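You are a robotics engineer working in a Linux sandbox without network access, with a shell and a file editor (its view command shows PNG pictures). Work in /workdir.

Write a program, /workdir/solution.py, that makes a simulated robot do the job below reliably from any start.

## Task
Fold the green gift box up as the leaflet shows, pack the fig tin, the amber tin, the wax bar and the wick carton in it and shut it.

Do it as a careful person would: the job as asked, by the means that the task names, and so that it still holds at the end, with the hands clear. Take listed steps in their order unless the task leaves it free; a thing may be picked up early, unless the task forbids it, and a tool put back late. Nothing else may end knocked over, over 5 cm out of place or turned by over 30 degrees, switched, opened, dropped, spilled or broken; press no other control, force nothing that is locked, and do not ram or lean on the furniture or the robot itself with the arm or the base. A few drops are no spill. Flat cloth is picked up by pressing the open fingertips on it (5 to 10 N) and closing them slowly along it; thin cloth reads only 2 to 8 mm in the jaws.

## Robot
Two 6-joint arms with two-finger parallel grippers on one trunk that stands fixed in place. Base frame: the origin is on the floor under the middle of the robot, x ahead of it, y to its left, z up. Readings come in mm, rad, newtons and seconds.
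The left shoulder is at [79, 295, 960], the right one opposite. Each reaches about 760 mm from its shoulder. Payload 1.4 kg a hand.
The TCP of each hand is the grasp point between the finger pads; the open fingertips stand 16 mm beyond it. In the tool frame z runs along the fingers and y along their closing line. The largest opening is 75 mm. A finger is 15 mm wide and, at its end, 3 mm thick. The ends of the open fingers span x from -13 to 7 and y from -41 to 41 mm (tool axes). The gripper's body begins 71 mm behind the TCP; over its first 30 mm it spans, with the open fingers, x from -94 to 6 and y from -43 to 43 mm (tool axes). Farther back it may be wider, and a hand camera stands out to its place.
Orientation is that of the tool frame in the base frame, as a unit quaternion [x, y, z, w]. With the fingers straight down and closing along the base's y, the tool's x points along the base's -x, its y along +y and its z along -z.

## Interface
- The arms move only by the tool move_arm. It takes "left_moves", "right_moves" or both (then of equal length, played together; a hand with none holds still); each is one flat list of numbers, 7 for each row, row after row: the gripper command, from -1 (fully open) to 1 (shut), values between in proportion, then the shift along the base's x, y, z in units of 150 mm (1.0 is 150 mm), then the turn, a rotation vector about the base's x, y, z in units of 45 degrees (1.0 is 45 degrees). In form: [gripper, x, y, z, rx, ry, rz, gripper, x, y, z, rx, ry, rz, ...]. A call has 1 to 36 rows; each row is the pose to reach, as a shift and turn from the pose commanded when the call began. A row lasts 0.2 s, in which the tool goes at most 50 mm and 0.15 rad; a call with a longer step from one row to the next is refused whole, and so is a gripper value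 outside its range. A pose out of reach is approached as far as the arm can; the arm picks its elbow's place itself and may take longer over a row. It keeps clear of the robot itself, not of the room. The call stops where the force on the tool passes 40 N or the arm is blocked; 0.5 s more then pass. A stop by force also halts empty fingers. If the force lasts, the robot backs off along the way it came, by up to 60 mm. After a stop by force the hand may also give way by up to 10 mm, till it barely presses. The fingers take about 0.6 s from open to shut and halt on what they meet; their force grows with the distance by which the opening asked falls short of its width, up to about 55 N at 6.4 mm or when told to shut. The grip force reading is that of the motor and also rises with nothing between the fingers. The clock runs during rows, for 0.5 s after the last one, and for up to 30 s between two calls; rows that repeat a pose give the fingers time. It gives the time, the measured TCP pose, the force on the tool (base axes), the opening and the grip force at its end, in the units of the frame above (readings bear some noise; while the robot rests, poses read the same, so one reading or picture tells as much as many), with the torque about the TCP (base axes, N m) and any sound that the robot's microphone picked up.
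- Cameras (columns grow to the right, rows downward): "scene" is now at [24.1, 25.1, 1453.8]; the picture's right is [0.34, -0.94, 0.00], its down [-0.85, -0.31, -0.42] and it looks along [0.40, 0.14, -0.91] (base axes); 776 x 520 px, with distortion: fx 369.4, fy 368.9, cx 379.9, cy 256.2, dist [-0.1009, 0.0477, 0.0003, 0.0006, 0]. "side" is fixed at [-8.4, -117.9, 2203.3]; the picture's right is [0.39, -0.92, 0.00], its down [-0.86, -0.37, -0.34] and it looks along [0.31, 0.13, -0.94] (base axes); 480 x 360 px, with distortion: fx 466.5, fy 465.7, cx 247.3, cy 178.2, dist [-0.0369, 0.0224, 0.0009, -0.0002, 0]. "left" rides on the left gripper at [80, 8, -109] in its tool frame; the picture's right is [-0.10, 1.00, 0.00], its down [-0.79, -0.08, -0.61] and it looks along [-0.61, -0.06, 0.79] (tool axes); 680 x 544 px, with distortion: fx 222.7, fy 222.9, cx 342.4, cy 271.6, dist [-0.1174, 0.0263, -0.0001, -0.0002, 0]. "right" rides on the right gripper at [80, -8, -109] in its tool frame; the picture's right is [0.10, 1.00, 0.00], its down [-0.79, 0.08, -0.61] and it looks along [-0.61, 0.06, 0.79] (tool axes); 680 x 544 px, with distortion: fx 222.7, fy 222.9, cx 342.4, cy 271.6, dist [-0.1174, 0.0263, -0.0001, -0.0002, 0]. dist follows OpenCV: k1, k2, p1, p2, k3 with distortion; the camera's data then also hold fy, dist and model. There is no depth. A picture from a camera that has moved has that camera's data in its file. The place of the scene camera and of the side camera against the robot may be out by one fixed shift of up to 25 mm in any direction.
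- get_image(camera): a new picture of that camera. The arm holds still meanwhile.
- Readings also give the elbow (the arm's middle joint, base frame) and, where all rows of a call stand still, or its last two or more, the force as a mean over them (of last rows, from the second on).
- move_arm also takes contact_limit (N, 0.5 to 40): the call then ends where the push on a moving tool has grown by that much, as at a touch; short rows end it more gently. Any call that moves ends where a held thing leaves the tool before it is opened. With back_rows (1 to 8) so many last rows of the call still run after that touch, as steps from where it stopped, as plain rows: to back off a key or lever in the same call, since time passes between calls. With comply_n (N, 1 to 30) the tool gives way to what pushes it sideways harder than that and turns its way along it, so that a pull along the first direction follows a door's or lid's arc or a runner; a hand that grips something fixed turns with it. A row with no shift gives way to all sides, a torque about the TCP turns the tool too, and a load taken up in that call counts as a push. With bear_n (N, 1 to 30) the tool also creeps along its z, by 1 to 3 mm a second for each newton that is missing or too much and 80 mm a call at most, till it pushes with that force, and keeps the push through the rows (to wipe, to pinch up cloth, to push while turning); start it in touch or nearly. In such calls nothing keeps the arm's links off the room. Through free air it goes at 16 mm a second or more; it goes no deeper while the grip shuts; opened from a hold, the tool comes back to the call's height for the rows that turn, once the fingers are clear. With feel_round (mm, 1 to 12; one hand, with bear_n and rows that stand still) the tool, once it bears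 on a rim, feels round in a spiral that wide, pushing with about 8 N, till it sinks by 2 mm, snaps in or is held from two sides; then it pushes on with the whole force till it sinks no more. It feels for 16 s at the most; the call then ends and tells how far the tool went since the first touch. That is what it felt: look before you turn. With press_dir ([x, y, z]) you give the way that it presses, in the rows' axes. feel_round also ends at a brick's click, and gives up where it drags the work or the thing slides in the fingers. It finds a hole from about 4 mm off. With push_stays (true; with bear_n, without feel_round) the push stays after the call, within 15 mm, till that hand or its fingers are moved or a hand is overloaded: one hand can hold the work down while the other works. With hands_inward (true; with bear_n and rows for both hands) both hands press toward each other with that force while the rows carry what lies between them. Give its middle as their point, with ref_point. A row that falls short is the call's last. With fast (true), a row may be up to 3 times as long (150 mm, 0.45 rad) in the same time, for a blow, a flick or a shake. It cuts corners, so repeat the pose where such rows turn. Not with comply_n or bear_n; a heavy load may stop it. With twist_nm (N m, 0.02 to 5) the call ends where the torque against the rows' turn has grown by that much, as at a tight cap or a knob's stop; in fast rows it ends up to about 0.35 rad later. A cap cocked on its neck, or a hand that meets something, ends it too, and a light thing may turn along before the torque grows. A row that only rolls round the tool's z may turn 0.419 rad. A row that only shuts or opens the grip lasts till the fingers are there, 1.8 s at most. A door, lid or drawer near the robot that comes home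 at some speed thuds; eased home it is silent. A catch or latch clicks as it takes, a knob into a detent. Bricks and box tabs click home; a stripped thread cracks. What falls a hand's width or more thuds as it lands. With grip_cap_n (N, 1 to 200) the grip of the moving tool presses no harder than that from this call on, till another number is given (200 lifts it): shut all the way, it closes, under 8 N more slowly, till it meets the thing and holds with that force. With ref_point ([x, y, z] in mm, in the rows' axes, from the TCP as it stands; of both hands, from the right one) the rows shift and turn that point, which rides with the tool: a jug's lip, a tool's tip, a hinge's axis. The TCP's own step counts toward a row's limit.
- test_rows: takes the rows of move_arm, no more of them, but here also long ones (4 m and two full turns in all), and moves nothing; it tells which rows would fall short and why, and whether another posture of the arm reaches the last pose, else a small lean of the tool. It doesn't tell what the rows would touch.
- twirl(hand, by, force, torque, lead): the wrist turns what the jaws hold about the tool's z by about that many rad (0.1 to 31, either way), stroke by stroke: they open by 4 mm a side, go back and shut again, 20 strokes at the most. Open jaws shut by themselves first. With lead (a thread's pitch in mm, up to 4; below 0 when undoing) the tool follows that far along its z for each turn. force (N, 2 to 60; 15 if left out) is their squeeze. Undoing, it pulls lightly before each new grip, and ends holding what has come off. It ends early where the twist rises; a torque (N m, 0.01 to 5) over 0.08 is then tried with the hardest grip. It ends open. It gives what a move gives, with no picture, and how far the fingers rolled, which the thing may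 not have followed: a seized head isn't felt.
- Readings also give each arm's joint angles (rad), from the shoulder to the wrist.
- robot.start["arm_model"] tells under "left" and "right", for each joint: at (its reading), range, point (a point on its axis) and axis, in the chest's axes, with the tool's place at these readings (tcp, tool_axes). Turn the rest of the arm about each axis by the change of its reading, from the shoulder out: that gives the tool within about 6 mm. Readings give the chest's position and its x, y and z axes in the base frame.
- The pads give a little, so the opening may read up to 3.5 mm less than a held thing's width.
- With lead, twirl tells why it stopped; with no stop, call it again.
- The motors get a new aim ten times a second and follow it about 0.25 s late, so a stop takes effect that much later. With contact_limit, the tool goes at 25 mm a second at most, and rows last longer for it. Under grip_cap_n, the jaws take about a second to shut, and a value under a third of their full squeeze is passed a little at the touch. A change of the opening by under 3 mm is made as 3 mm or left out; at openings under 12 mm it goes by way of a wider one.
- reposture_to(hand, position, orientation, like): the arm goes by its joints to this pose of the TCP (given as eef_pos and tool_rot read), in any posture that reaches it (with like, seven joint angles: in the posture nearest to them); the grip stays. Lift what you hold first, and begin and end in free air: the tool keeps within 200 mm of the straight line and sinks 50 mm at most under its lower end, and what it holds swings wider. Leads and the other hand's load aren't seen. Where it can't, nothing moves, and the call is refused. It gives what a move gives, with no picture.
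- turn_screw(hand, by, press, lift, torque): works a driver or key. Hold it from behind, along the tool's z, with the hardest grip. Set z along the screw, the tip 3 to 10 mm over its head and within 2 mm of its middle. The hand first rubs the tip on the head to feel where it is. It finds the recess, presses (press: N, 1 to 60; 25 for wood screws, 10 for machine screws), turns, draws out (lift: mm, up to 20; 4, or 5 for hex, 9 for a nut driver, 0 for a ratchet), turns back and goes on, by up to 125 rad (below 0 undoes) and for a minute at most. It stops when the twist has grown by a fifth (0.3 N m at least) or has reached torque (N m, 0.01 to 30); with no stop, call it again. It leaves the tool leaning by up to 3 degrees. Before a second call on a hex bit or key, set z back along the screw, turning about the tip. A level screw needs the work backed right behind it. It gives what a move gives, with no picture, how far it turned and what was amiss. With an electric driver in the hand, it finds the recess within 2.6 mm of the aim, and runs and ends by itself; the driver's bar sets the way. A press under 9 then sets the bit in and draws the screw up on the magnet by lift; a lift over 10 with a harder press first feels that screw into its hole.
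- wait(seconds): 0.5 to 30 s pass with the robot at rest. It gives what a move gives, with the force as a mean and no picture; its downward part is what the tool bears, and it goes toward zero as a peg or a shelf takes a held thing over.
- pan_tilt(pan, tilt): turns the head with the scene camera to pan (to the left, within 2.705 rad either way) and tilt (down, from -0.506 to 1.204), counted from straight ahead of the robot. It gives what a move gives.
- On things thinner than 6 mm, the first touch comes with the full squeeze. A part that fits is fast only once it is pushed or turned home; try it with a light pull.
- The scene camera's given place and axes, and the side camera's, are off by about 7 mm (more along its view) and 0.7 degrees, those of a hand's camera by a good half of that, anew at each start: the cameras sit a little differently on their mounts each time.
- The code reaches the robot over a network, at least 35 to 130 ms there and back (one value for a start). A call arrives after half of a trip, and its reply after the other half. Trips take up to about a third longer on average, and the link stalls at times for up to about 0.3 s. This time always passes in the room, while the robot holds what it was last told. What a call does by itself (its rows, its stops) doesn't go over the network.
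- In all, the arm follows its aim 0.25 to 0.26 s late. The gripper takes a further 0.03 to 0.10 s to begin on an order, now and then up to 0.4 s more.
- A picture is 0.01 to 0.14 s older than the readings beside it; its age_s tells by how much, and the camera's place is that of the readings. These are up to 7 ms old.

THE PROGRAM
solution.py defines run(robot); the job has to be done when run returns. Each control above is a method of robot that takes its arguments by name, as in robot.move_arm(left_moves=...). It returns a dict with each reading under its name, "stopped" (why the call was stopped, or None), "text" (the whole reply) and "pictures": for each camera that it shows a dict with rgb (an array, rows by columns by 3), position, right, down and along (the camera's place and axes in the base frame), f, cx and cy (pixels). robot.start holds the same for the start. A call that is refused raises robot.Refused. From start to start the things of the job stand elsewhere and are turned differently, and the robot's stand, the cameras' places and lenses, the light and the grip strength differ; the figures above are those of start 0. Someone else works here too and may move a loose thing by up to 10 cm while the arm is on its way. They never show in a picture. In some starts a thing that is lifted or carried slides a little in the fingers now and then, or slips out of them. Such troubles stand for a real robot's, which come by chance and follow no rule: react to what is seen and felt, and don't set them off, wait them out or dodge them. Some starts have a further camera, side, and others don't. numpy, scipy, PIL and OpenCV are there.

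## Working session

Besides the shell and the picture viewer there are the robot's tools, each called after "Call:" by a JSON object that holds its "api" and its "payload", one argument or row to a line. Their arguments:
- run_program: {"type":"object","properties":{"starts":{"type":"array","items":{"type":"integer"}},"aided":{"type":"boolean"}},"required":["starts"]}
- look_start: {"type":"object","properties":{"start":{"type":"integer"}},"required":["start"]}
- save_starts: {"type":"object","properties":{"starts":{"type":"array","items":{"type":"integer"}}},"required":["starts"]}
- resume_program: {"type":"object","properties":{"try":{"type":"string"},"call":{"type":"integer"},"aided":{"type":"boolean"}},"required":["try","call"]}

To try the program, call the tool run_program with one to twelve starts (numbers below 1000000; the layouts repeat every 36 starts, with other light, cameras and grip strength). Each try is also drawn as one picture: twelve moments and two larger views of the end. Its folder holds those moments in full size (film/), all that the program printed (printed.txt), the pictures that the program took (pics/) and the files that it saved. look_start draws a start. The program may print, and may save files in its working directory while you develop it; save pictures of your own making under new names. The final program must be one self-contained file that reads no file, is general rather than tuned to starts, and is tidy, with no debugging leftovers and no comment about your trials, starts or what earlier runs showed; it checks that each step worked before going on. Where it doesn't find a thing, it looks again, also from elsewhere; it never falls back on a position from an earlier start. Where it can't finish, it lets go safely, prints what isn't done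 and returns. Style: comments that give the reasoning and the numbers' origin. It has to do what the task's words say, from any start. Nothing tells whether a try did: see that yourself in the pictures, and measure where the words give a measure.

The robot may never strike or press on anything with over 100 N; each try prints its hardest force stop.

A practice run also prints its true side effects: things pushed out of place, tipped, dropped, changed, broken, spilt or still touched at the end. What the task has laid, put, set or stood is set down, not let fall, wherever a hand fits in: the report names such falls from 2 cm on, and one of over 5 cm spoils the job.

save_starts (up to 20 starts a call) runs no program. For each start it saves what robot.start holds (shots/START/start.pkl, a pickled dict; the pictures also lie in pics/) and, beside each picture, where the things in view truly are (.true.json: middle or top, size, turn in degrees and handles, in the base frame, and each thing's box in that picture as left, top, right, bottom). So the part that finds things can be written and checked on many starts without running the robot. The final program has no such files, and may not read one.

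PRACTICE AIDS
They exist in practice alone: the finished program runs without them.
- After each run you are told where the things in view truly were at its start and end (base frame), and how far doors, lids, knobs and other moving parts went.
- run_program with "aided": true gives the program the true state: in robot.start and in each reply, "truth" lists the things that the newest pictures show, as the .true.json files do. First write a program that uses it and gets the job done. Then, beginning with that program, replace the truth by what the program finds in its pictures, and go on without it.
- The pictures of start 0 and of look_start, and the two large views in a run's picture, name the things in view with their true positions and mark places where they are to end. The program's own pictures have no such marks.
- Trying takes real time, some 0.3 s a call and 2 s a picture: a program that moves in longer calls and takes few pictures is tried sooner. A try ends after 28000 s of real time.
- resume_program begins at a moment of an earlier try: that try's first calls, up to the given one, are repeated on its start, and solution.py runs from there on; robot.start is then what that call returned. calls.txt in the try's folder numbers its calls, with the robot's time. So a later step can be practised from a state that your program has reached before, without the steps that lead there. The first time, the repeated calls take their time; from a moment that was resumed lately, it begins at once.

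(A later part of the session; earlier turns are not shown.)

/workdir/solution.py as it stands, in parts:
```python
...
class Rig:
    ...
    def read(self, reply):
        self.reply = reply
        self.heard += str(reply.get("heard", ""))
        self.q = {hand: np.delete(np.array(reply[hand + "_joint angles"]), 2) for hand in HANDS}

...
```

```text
truly, at the start (base frame, mm): green gift box middle [343.0, 89.0, 741.0], turned -107.0 degrees; fig tin middle [240.0, -102.0, 749.0], turned -173.0 degrees; green gift box inside top [344.0, 89.0, 742.0], turned -107.0 degrees; amber tin middle [400.0, -124.0, 749.0], turned 41.0 degrees; wax bar middle [311.0, 317.0, 749.0], turned -139.0 degrees; wick carton middle [405.0, 367.0, 749.0], turned -107.0 degrees; green gift box right side middle [311.0, -17.0, 741.0], turned to 0.0 degrees (shut 90.0, open 0.0); green gift box right front ear middle [223.0, 10.0, 741.0], turned to -0.0 degrees (shut 90.0, open 0.0); green gift box right back ear middle [397.0, -42.0, 741.0], turned to 0.0 degrees (shut 90.0, open 0.0); green gift box left front ear middle [287.0, 221.0, 741.0], turned to -0.0 degrees (shut 90.0, open 0.0); green gift box left side middle [375.0, 195.0, 741.0], turned to -0.0 degrees (shut 90.0, open 0.0); green gift box front wall middle [257.0, 115.0, 741.0], turned to -0.0 degrees (shut 90.0, open 0.0); green gift box wall top middle [231.0, 123.0, 741.0], turned to -0.0 degrees (shut 90.0, open 0.0); green gift box inner wall middle [205.0, 130.0, 741.0], turned to -0.0 degrees (shut 90.0, open 0.0); green gift box back wall middle [429.0, 63.0, 741.0], turned to -0.0 degrees (shut 90.0, open 0.0); green gift box left back ear middle [460.0, 169.0, 741.0], turned to 0.0 degrees (shut 90.0, open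 0.0)
truly, at the end (base frame, mm): green gift box middle [313.0, 105.0, 741.0], turned -171.0 degrees; fig tin middle [268.0, 128.0, 752.0], turned -11.0 degrees; green gift box inside top [313.0, 104.0, 742.0], turned -171.0 degrees; amber tin middle [278.0, 71.0, 752.0], turned 134.0 degrees; wax bar middle [360.0, 115.0, 751.0], turned 100.0 degrees; wick carton middle [318.0, 109.0, 751.0], turned 100.0 degrees; green gift box wall top middle [303.0, 168.0, 790.0], turned to 89.1 degrees (shut 90.0, open 0.0); green gift box left front ear middle [359.0, 177.0, 766.0], turned to 89.6 degrees (shut 90.0, open 0.0); green gift box front wall middle [302.0, 170.0, 766.0], turned to 89.4 degrees (shut 90.0, open 0.0); green gift box inner wall middle [303.0, 164.0, 766.0], turned to 90.1 degrees (shut 90.0, open 0.0); green gift box lid flap middle [304.0, 160.0, 765.0], turned to 85.3 degrees (shut 90.0, open 0.0); green gift box left lid wing middle [393.0, 115.0, 769.0], turned to 94.6 degrees (shut 90.0, open 0.0); green gift box lid middle [314.0, 99.0, 788.0], turned to 94.4 degrees (shut 90.0, open 0.0); green gift box left side middle [398.0, 119.0, 766.0], turned to 89.6 degrees (shut 90.0, open 0.0); green gift box right lid wing middle [234.0, 89.0, 769.0], turned to 94.3 degrees (shut 90.0, open 0.0); green gift box left back ear middle [382.0, 53.0, 766.0], turned to 89.4 degrees (shut 90.0, open 0.0)
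truly, parts that move: green gift box right side turns from 90 (shut) to 0 (open) degrees: 0 at the start, 0 to 157.2 on the way, 91.5 at the end; green gift box right front ear turns from 90 (shut) to 0 (open) degrees: -0 at the start, -60.4 to 172 on the way, 89.6 at the end; green gift box right back ear turns from 90 (shut) to 0 (open) degrees: 0 at the start, -60.3 to 170.3 on the way, 89.5 at the end; green gift box left front ear turns from 90 (shut) to 0 (open) degrees: -0 at the start, -69.1 to 172 on the way, 89.6 at the end; green gift box left side turns from 90 (shut) to 0 (open) degrees: -0 at the start, -0 to 159.8 on the way, 89.6 at the end; green gift box front wall turns from 90 (shut) to 0 (open) degrees: -0 at the start, -0 to 90.6 on the way, 89.4 at the end; green gift box wall top turns from 90 (shut) to 0 (open) degrees: -0 at the start, -0 to 100.8 on the way, 89.1 at the end; green gift box inner wall turns from 90 (shut) to 0 (open) degrees: -0 at the start, -0 to 99.1 on the way, 90.1 at the end
put the fig tin aside: the fig tin is not where it was
The box is folded, packed and shut.

start 393: the program ran to its end; ended at 855 s after 463 calls; force stops 0; side effects: none; picture: runs/129_start393/film.png
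truly, at the start (base frame, mm): green gift box middle [365.0, 79.0, 741.0], turned -102.0 degrees; fig tin middle [279.0, -136.0, 749.0], turned -155.0 degrees; green gift box inside top [366.0, 79.0, 742.0], turned -102.0 degrees; amber tin middle [416.0, -173.0, 749.0], turned -18.0 degrees; wax bar middle [393.0, 361.0, 749.0], turned -48.0 degrees; wick carton middle [209.0, 342.0, 749.0], turned -98.0 degrees; green gift box left front ear middle [298.0, 206.0, 741.0], turned to -0.0 degrees (shut 90.0, open 0.0); green gift box left side middle [388.0, 187.0, 741.0], turned to -0.0 degrees (shut 90.0, open 0.0); green gift box front wall middle [277.0, 97.0, 741.0], turned to -0.0 degrees (shut 90.0, open 0.0); green gift box wall top middle [250.0, 103.0, 741.0], turned to -0.0 degrees (shut 90.0, open 0.0); green gift box inner wall middle [224.0, 109.0, 741.0], turned to -0.0 degrees (shut 90.0, open 0.0); green gift box left back ear middle [475.0, 168.0, 741.0], turned to 0.0 degrees (shut 90.0, open 0.0); green gift box back wall middle [453.0, 60.0, 741.0], turned to -0.0 degrees (shut 90.0, open 0.0); kettle lid middle [505.0, -635.0, 1015.0], turned to -0.0 degrees (shut 0.0, open 82.0); green gift box right front ear middle [252.0, -10.0, 741.0], turned to -0.0 degrees (shut 90.0, open 0.0); green gift box left lid wing middle [561.0, 140.0, 741.0], turned to 0.0 degrees (shut 90.0, open 0.0)
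truly, at the end (base frame, mm): green gift box middle [308.0, 90.0, 741.0], turned -175.0 degrees; fig tin middle [264.0, 111.0, 752.0], turned -95.0 degrees; green gift box inside top [308.0, 88.0, 742.0], turned -175.0 degrees; amber tin middle [271.0, 57.0, 752.0], turned -16.0 degrees; wax bar middle [355.0, 95.0, 751.0], turned -85.0 degrees; wick carton middle [314.0, 91.0, 751.0], turned 95.0 degrees; green gift box wall top middle [302.0, 152.0, 790.0], turned to 84.9 degrees (shut 90.0, open 0.0); green gift box left front ear middle [359.0, 158.0, 766.0], turned to 89.6 degrees (shut 90.0, open 0.0); green gift box front wall middle [302.0, 155.0, 766.0], turned to 89.4 degrees (shut 90.0, open 0.0); green gift box inner wall middle [302.0, 149.0, 766.0], turned to 94.2 degrees (shut 90.0, open 0.0); green gift box lid flap middle [302.0, 145.0, 765.0], turned to 85.1 degrees (shut 90.0, open 0.0); green gift box left side middle [394.0, 98.0, 766.0], turned to 89.6 degrees (shut 90.0, open 0.0); green gift box left lid wing middle [389.0, 93.0, 769.0], turned to 93.8 degrees (shut 90.0, open 0.0); green gift box lid middle [308.0, 83.0, 787.0], turned to 94.7 degrees (shut 90.0, open 0.0); green gift box right front ear middle [246.0, 147.0, 765.0], turned to 89.6 degrees (shut 90.0, open 0.0); green gift box left back ear middle [373.0, 33.0, 765.0], turned to 89.7 degrees (shut 90.0, open 0.0)
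truly, parts that move: green gift box left front ear turns from 90 (shut) to 0 (open) degrees: -0 at the start, -40.7 to 170.6 on the way, 89.6 at the end; green gift box left side turns from 90 (shut) to 0 (open) degrees: -0 at the start, -0 to 151.7 on the way, 89.6 at the end; green gift box front wall turns from 90 (shut) to 0 (open) degrees: -0 at the start, -0 to 90.7 on the way, 89.4 at the end; green gift box wall top turns from 90 (shut) to 0 (open) degrees: -0 at the start, -0 to 93.6 on the way, 84.9 at the end; green gift box inner wall turns from 90 (shut) to 0 (open) degrees: -0 at the start, -0 to 108.3 on the way, 94.2 at the end; green gift box left back ear turns from 90 (shut) to 0 (open) degrees: 0 at the start, -40.6 to 170.4 on the way, 89.7 at the end; green gift box back wall turns from 90 (shut) to 0 (open) degrees: -0 at the start, -0.2 to 90.6 on the way, 87.6 at the end; kettle lid turns from 0 (shut) to 82 (open) degrees: -0 at the start, -0 to -0 on the way, -0 at the end
put the fig tin aside: the fig tin is not where it was
pack the wick carton: the wick carton is not where it was
The box is folded, packed and shut.

start 394: the program ran to its end; ended at 840 s after 441 calls; force stops 0; side effects: none; picture: runs/129_start394/film.png
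truly, at the start (base frame, mm): green gift box middle [458.0, -110.0, 741.0], turned -166.0 degrees; fig tin middle [257.0, -336.0, 749.0], turned 17.0 degrees; green gift box inside top [459.0, -112.0, 742.0], turned -166.0 degrees; amber tin middle [258.0, -132.0, 749.0], turned 160.0 degrees; wax bar middle [351.0, 177.0, 749.0], turned -89.0 degrees; wick carton middle [291.0, 57.0, 749.0], turned -150.0 degrees; green gift box right back ear middle [373.0, -224.0, 741.0], turned to 0.0 degrees (shut 90.0, open 0.0); green gift box right side middle [351.0, -137.0, 741.0], turned to -0.0 degrees (shut 90.0, open 0.0); green gift box right front ear middle [329.0, -48.0, 741.0], turned to -0.0 degrees (shut 90.0, open 0.0); green gift box right lid wing middle [404.0, -308.0, 741.0], turned to 0.0 degrees (shut 90.0, open 0.0); green gift box inner wall middle [423.0, 29.0, 741.0], turned to -0.0 degrees (shut 90.0, open 0.0); green gift box back wall middle [480.0, -198.0, 741.0], turned to -0.0 degrees (shut 90.0, open 0.0); green gift box wall top middle [430.0, 3.0, 741.0], turned to -0.0 degrees (shut 90.0, open 0.0); green gift box front wall middle [436.0, -23.0, 741.0], turned to -0.0 degrees (shut 90.0, open 0.0); green gift box lid middle [501.0, -281.0, 741.0], turned to -0.0 degrees (shut 90.0, open 0.0); green gift box lid flap middle [521.0, -359.0, 741.0], turned to 0.0 degrees (shut 90.0, open 0.0)
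truly, at the end (base frame, mm): green gift box middle [364.0, 2.0, 741.0], turned -178.0 degrees; fig tin middle [322.0, 27.0, 752.0], turned 30.0 degrees; green gift box inside top [364.0, 0.0, 742.0], turned -178.0 degrees; amber tin middle [325.0, -30.0, 752.0], turned 28.0 degrees; wax bar middle [411.0, 4.0, 751.0], turned 93.0 degrees; wick carton middle [368.0, 2.0, 751.0], turned -87.0 degrees; green gift box wall top middle [361.0, 65.0, 790.0], turned to 89.1 degrees (shut 90.0, open 0.0); green gift box front wall middle [361.0, 68.0, 766.0], turned to 89.4 degrees (shut 90.0, open 0.0); green gift box back wall middle [366.0, -65.0, 766.0], turned to 87.6 degrees (shut 90.0, open 0.0); green gift box inner wall middle [361.0, 61.0, 766.0], turned to 90.1 degrees (shut 90.0, open 0.0); green gift box right back ear middle [307.0, -63.0, 765.0], turned to 90.0 degrees (shut 90.0, open 0.0); green gift box lid flap middle [362.0, 57.0, 765.0], turned to 85.4 degrees (shut 90.0, open 0.0); green gift box right front ear middle [305.0, 63.0, 765.0], turned to 89.6 degrees (shut 90.0, open 0.0); green gift box left front ear middle [418.0, 67.0, 766.0], turned to 89.6 degrees (shut 90.0, open 0.0); green gift box left back ear middle [426.0, -59.0, 766.0], turned to 89.7 degrees (shut 90.0, open 0.0); green gift box lid middle [364.0, -4.0, 788.0], turned to 94.4 degrees (shut 90.0, open 0.0)
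truly, parts that move: green gift box right back ear turns from 90 (shut) to 0 (open) degrees: 0 at the start, -18.1 to 172 on the way, 90 at the end; green gift box right side turns from 90 (shut) to 0 (open) degrees: -0 at the start, -0 to 146.7 on the way, 91.5 at the end; green gift box right front ear turns from 90 (shut) to 0 (open) degrees: -0 at the start, -17.8 to 169.7 on the way, 89.6 at the end; green gift box right lid wing turns from 90 (shut) to 0 (open) degrees: 0 at the start, 0 to 172 on the way, 93.8 at the end; green gift box inner wall turns from 90 (shut) to 0 (open) degrees: -0 at the start, -0 to 98.4 on the way, 90.1 at the end; green gift box back wall turns from 90 (shut) to 0 (open) degrees: -0 at the start, -0.6 to 90.6 on the way, 87.6 at the end; green gift box wall top turns from 90 (shut) to 0 (open) degrees: -0 at the start, -0 to 100.3 on the way, 89.1 at the end; green gift box front wall turns from 90 (shut) to 0 (open) degrees: -0 at the start, -1.9 to 90.6 on the way, 89.4 at the end
The box is folded, packed and shut.

start 395: the program ran to its end; ended at 752 s after 413 calls; force stops 0; side effects: none; picture: runs/129_start395/film.png
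truly, at the start (base frame, mm): green gift box middle [454.0, 89.0, 741.0], turned -120.0 degrees; fig tin middle [407.0, -217.0, 749.0], turned -63.0 degrees; green gift box inside top [455.0, 88.0, 742.0], turned -120.0 degrees; amber tin middle [541.0, -212.0, 749.0], turned 147.0 degrees; wax bar middle [539.0, 276.0, 749.0], turned -49.0 degrees; wick carton middle [439.0, 425.0, 749.0], turned 30.0 degrees; green gift box inner wall middle [329.0, 161.0, 741.0], turned to -0.0 degrees (shut 90.0, open 0.0); green gift box wall top middle [352.0, 147.0, 741.0], turned to -0.0 degrees (shut 90.0, open 0.0); green gift box front wall middle [376.0, 134.0, 741.0], turned to -0.0 degrees (shut 90.0, open 0.0); green gift box right front ear middle [319.0, 39.0, 741.0], turned to -0.0 degrees (shut 90.0, open 0.0); green gift box left front ear middle [429.0, 230.0, 741.0], turned to -0.0 degrees (shut 90.0, open 0.0); green gift box right side middle [398.0, -7.0, 741.0], turned to -0.0 degrees (shut 90.0, open 0.0); green gift box left side middle [509.0, 185.0, 741.0], turned to -0.0 degrees (shut 90.0, open 0.0); green gift box back wall middle [532.0, 44.0, 741.0], turned to -0.0 degrees (shut 90.0, open 0.0); green gift box right back ear middle [476.0, -51.0, 741.0], turned to 0.0 degrees (shut 90.0, open 0.0); green gift box left back ear middle [586.0, 140.0, 741.0], turned to 0.0 degrees (shut 90.0, open 0.0)
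truly, at the end (base frame, mm): green gift box middle [348.0, 27.0, 741.0], turned -165.0 degrees; fig tin middle [301.0, 43.0, 752.0], turned 26.0 degrees; green gift box inside top [348.0, 25.0, 742.0], turned -165.0 degrees; amber tin middle [317.0, -13.0, 752.0], turned -115.0 degrees; wax bar middle [394.0, 38.0, 751.0], turned -74.0 degrees; wick carton middle [353.0, 29.0, 751.0], turned -75.0 degrees; green gift box wall top middle [332.0, 88.0, 790.0], turned to 87.8 degrees (shut 90.0, open 0.0); green gift box left front ear middle [387.0, 102.0, 766.0], turned to 89.6 degrees (shut 90.0, open 0.0); green gift box front wall middle [331.0, 90.0, 766.0], turned to 89.4 degrees (shut 90.0, open 0.0); green gift box inner wall middle [333.0, 85.0, 766.0], turned to 91.3 degrees (shut 90.0, open 0.0); green gift box lid flap middle [334.0, 81.0, 768.0], turned to 86.8 degrees (shut 90.0, open 0.0); green gift box right front ear middle [277.0, 73.0, 765.0], turned to 89.6 degrees (shut 90.0, open 0.0); green gift box right back ear middle [306.0, -49.0, 765.0], turned to 90.5 degrees (shut 90.0, open 0.0); green gift box back wall middle [365.0, -38.0, 766.0], turned to 87.6 degrees (shut 90.0, open 0.0); green gift box lid middle [349.0, 21.0, 789.0], turned to 93.0 degrees (shut 90.0, open 0.0); green gift box left lid wing middle [427.0, 44.0, 771.0], turned to 94.8 degrees (shut 90.0, open 0.0)
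truly, parts that move: green gift box inner wall turns from 90 (shut) to 0 (open) degrees: -0 at the start, -0 to 109 on the way, 91.3 at the end; green gift box wall top turns from 90 (shut) to 0 (open) degrees: -0 at the start, -0 to 99.9 on the way, 87.8 at the end; green gift box front wall turns from 90 (shut) to 0 (open) degrees: -0 at the start, -0 to 90.6 on the way, 89.4 at the end; green gift box right front ear turns from 90 (shut) to 0 (open) degrees: -0 at the start, -73.6 to 172 on the way, 89.6 at the end; green gift box left front ear turns from 90 (shut) to 0 (open) degrees: -0 at the start, -28.8 to 171.2 on the way, 89.6 at the end; green gift box right side turns from 90 (shut) to 0 (open) degrees: -0 at the start, -0 to 160.4 on the way, 91.2 at the end; green gift box left side turns from 90 (shut) to 0 (open) degrees: -0 at the start, -0 to 148.6 on the way, 89.1 at the end; green gift box back wall turns from 90 (shut) to 0 (open) degrees: -0 at the start, -0.3 to 90.6 on the way, 87.6 at the end
The box is folded, packed and shut.
```

```bash
cd /workdir && md5sum solution.py tmp/final_v1.py && wc -l solution.py && python3 -c "import ast;ast.parse(open('solution.py').read());print('ok')" && grep -nE "open\(|pickle|truth|imwrite|imread|np\.load|np\.save" solution.py | head; ls runs | tail -30
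```

```text
afc2ce54e418b2f9f2d53bf02a735d42  solution.py
afc2ce54e418b2f9f2d53bf02a735d42  tmp/final_v1.py
2360 solution.py
ok
127_start366
127_start367
127_start368
127_start369
127_start370
127_start371
128_start370
128_start372
128_start373
128_start374
128_start375
128_start376
128_start377
128_start378
128_start379
128_start380
128_start381
128_start382
129_start384
129_start385
129_start386
129_start387
129_start388
129_start389
129_start390
129_start391
129_start392
129_start393
129_start394
129_start395
```

```bash
cd /workdir && ls runs/129_start390 runs/129_start390/film; for s in 384 385 386 387 388 389 390 391 392 393 394 395; do echo "== $s"; tail -n 4 runs/129_start$s/printed.txt | cut -c1-200; done
```

```text
runs/129_start390:
calls.txt
film
film.png
pics
printed.txt
solution.py

runs/129_start390/film:
00_0s.png
01_49s.png
02_88s.png
03_132s.png
04_217s.png
05_306s.png
06_396s.png
07_506s.png
08_549s.png
09_604s.png
10_717s.png
11_788s.png
== 384
put the amber tin aside: the amber tin is not where it was
The box is folded, packed and shut.
== 385
The box is folded, packed and shut.
== 386
The box is folded, packed and shut.
== 387
The box is folded, packed and shut.
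== 388
pack the fig tin: the fig tin is not where it was
The box is folded, packed and shut.
== 389
pack the fig tin: the fig tin is not where it was
pack the fig tin: the fig tin is not where it was
The box is folded, packed and shut.
== 390
fold and lock the front wall: stopped in row 6 (right hand): the force on the tool passed its limit at 40 N (the readings are from after the stop); the commanded pose is now the measured one
The box is folded, packed and shut.
== 391
The box is folded, packed and shut.
== 392
put the fig tin aside: the fig tin is not where it was
The box is folded, packed and shut.
== 393
put the fig tin aside: the fig tin is not where it was
pack the wick carton: the wick carton is not where it was
The box is folded, packed and shut.
== 394
The box is folded, packed and shut.
== 395
The box is folded, packed and shut.
```

View /workdir/runs/129_start390/film.png

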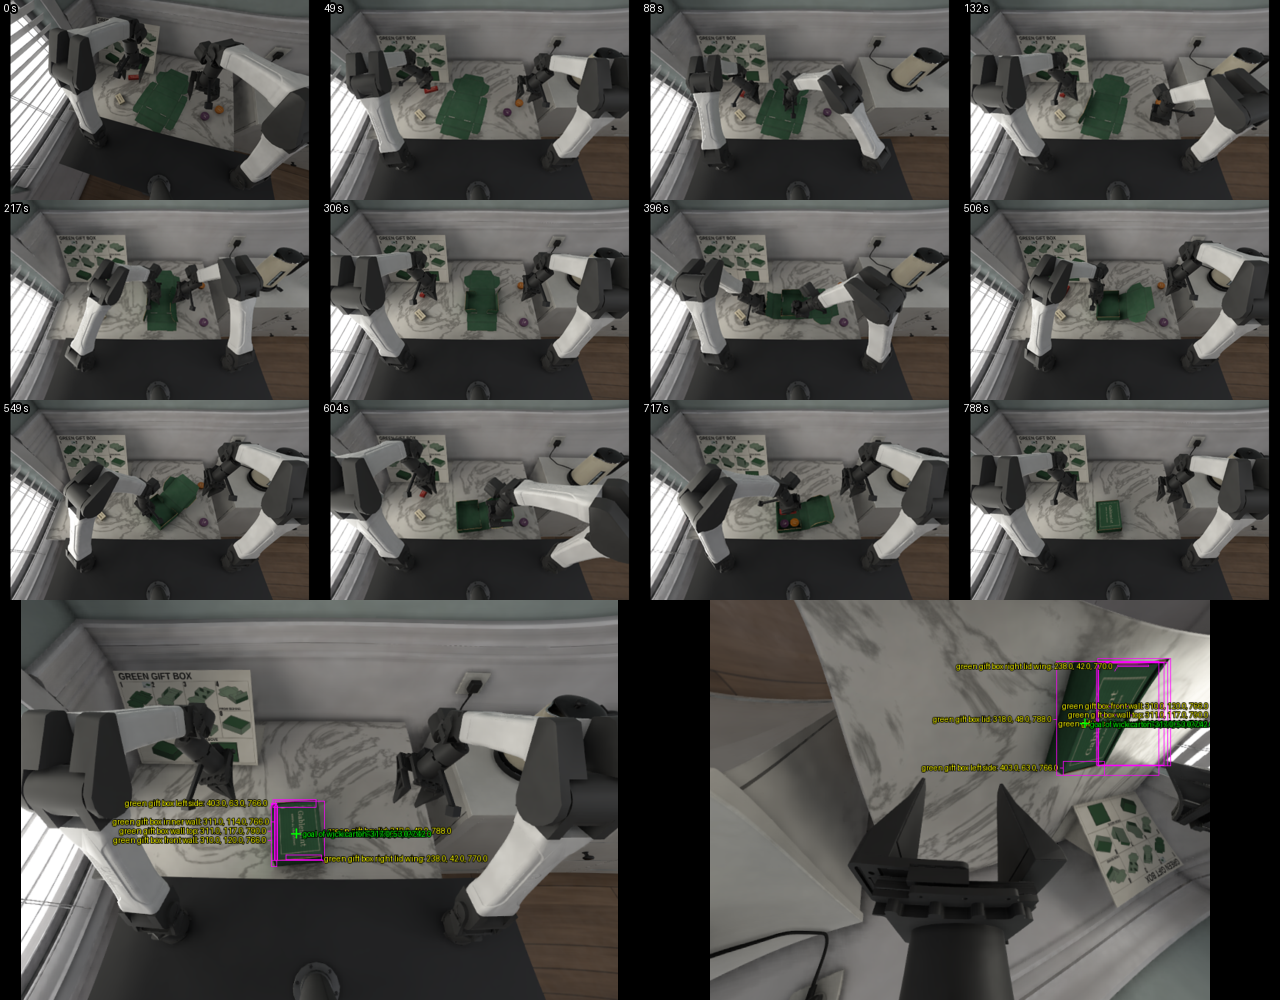

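View /workdir/runs/129_start393/film.png

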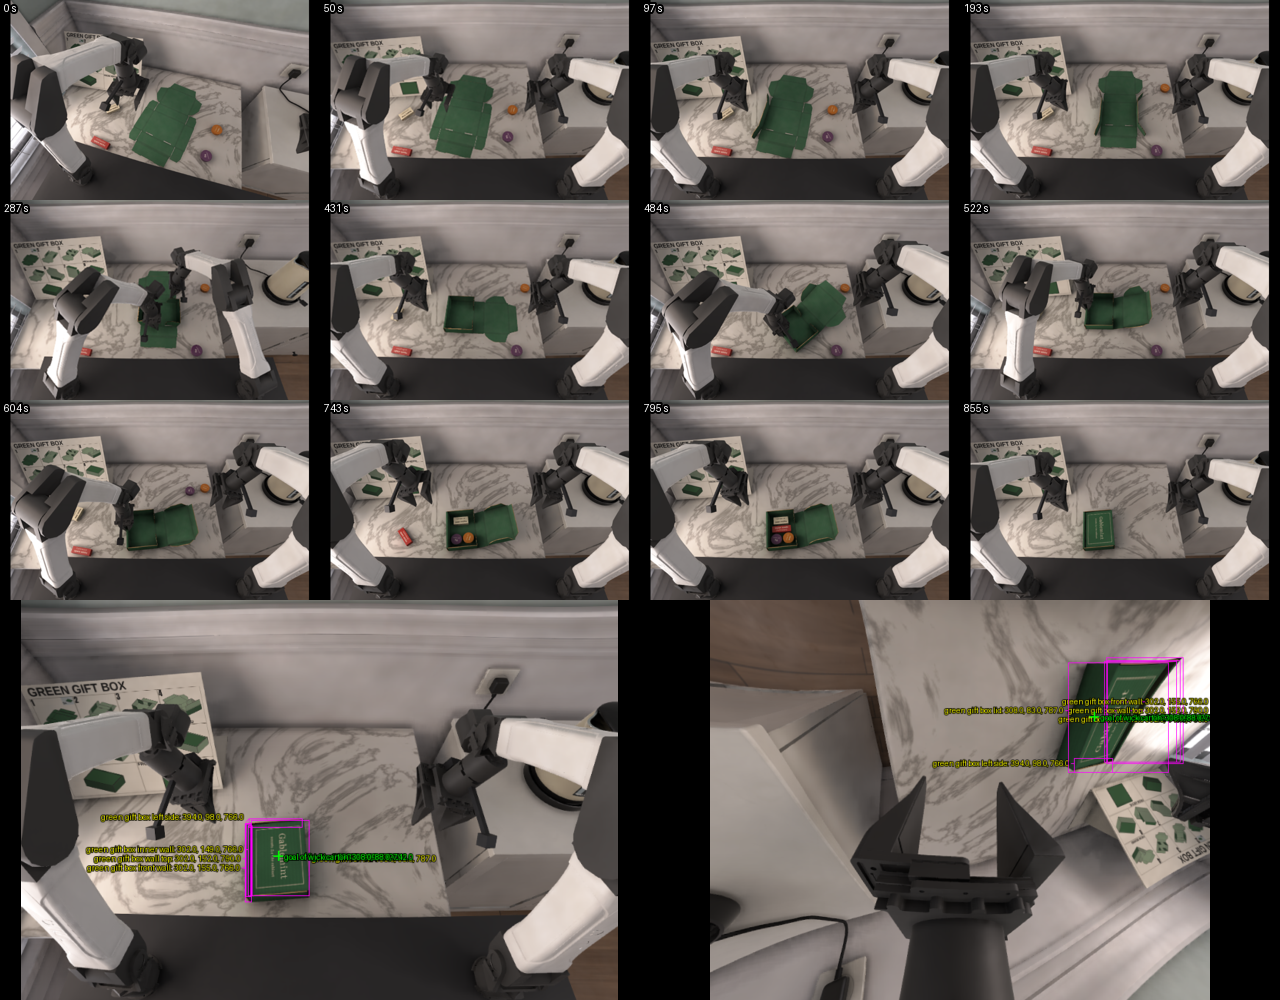

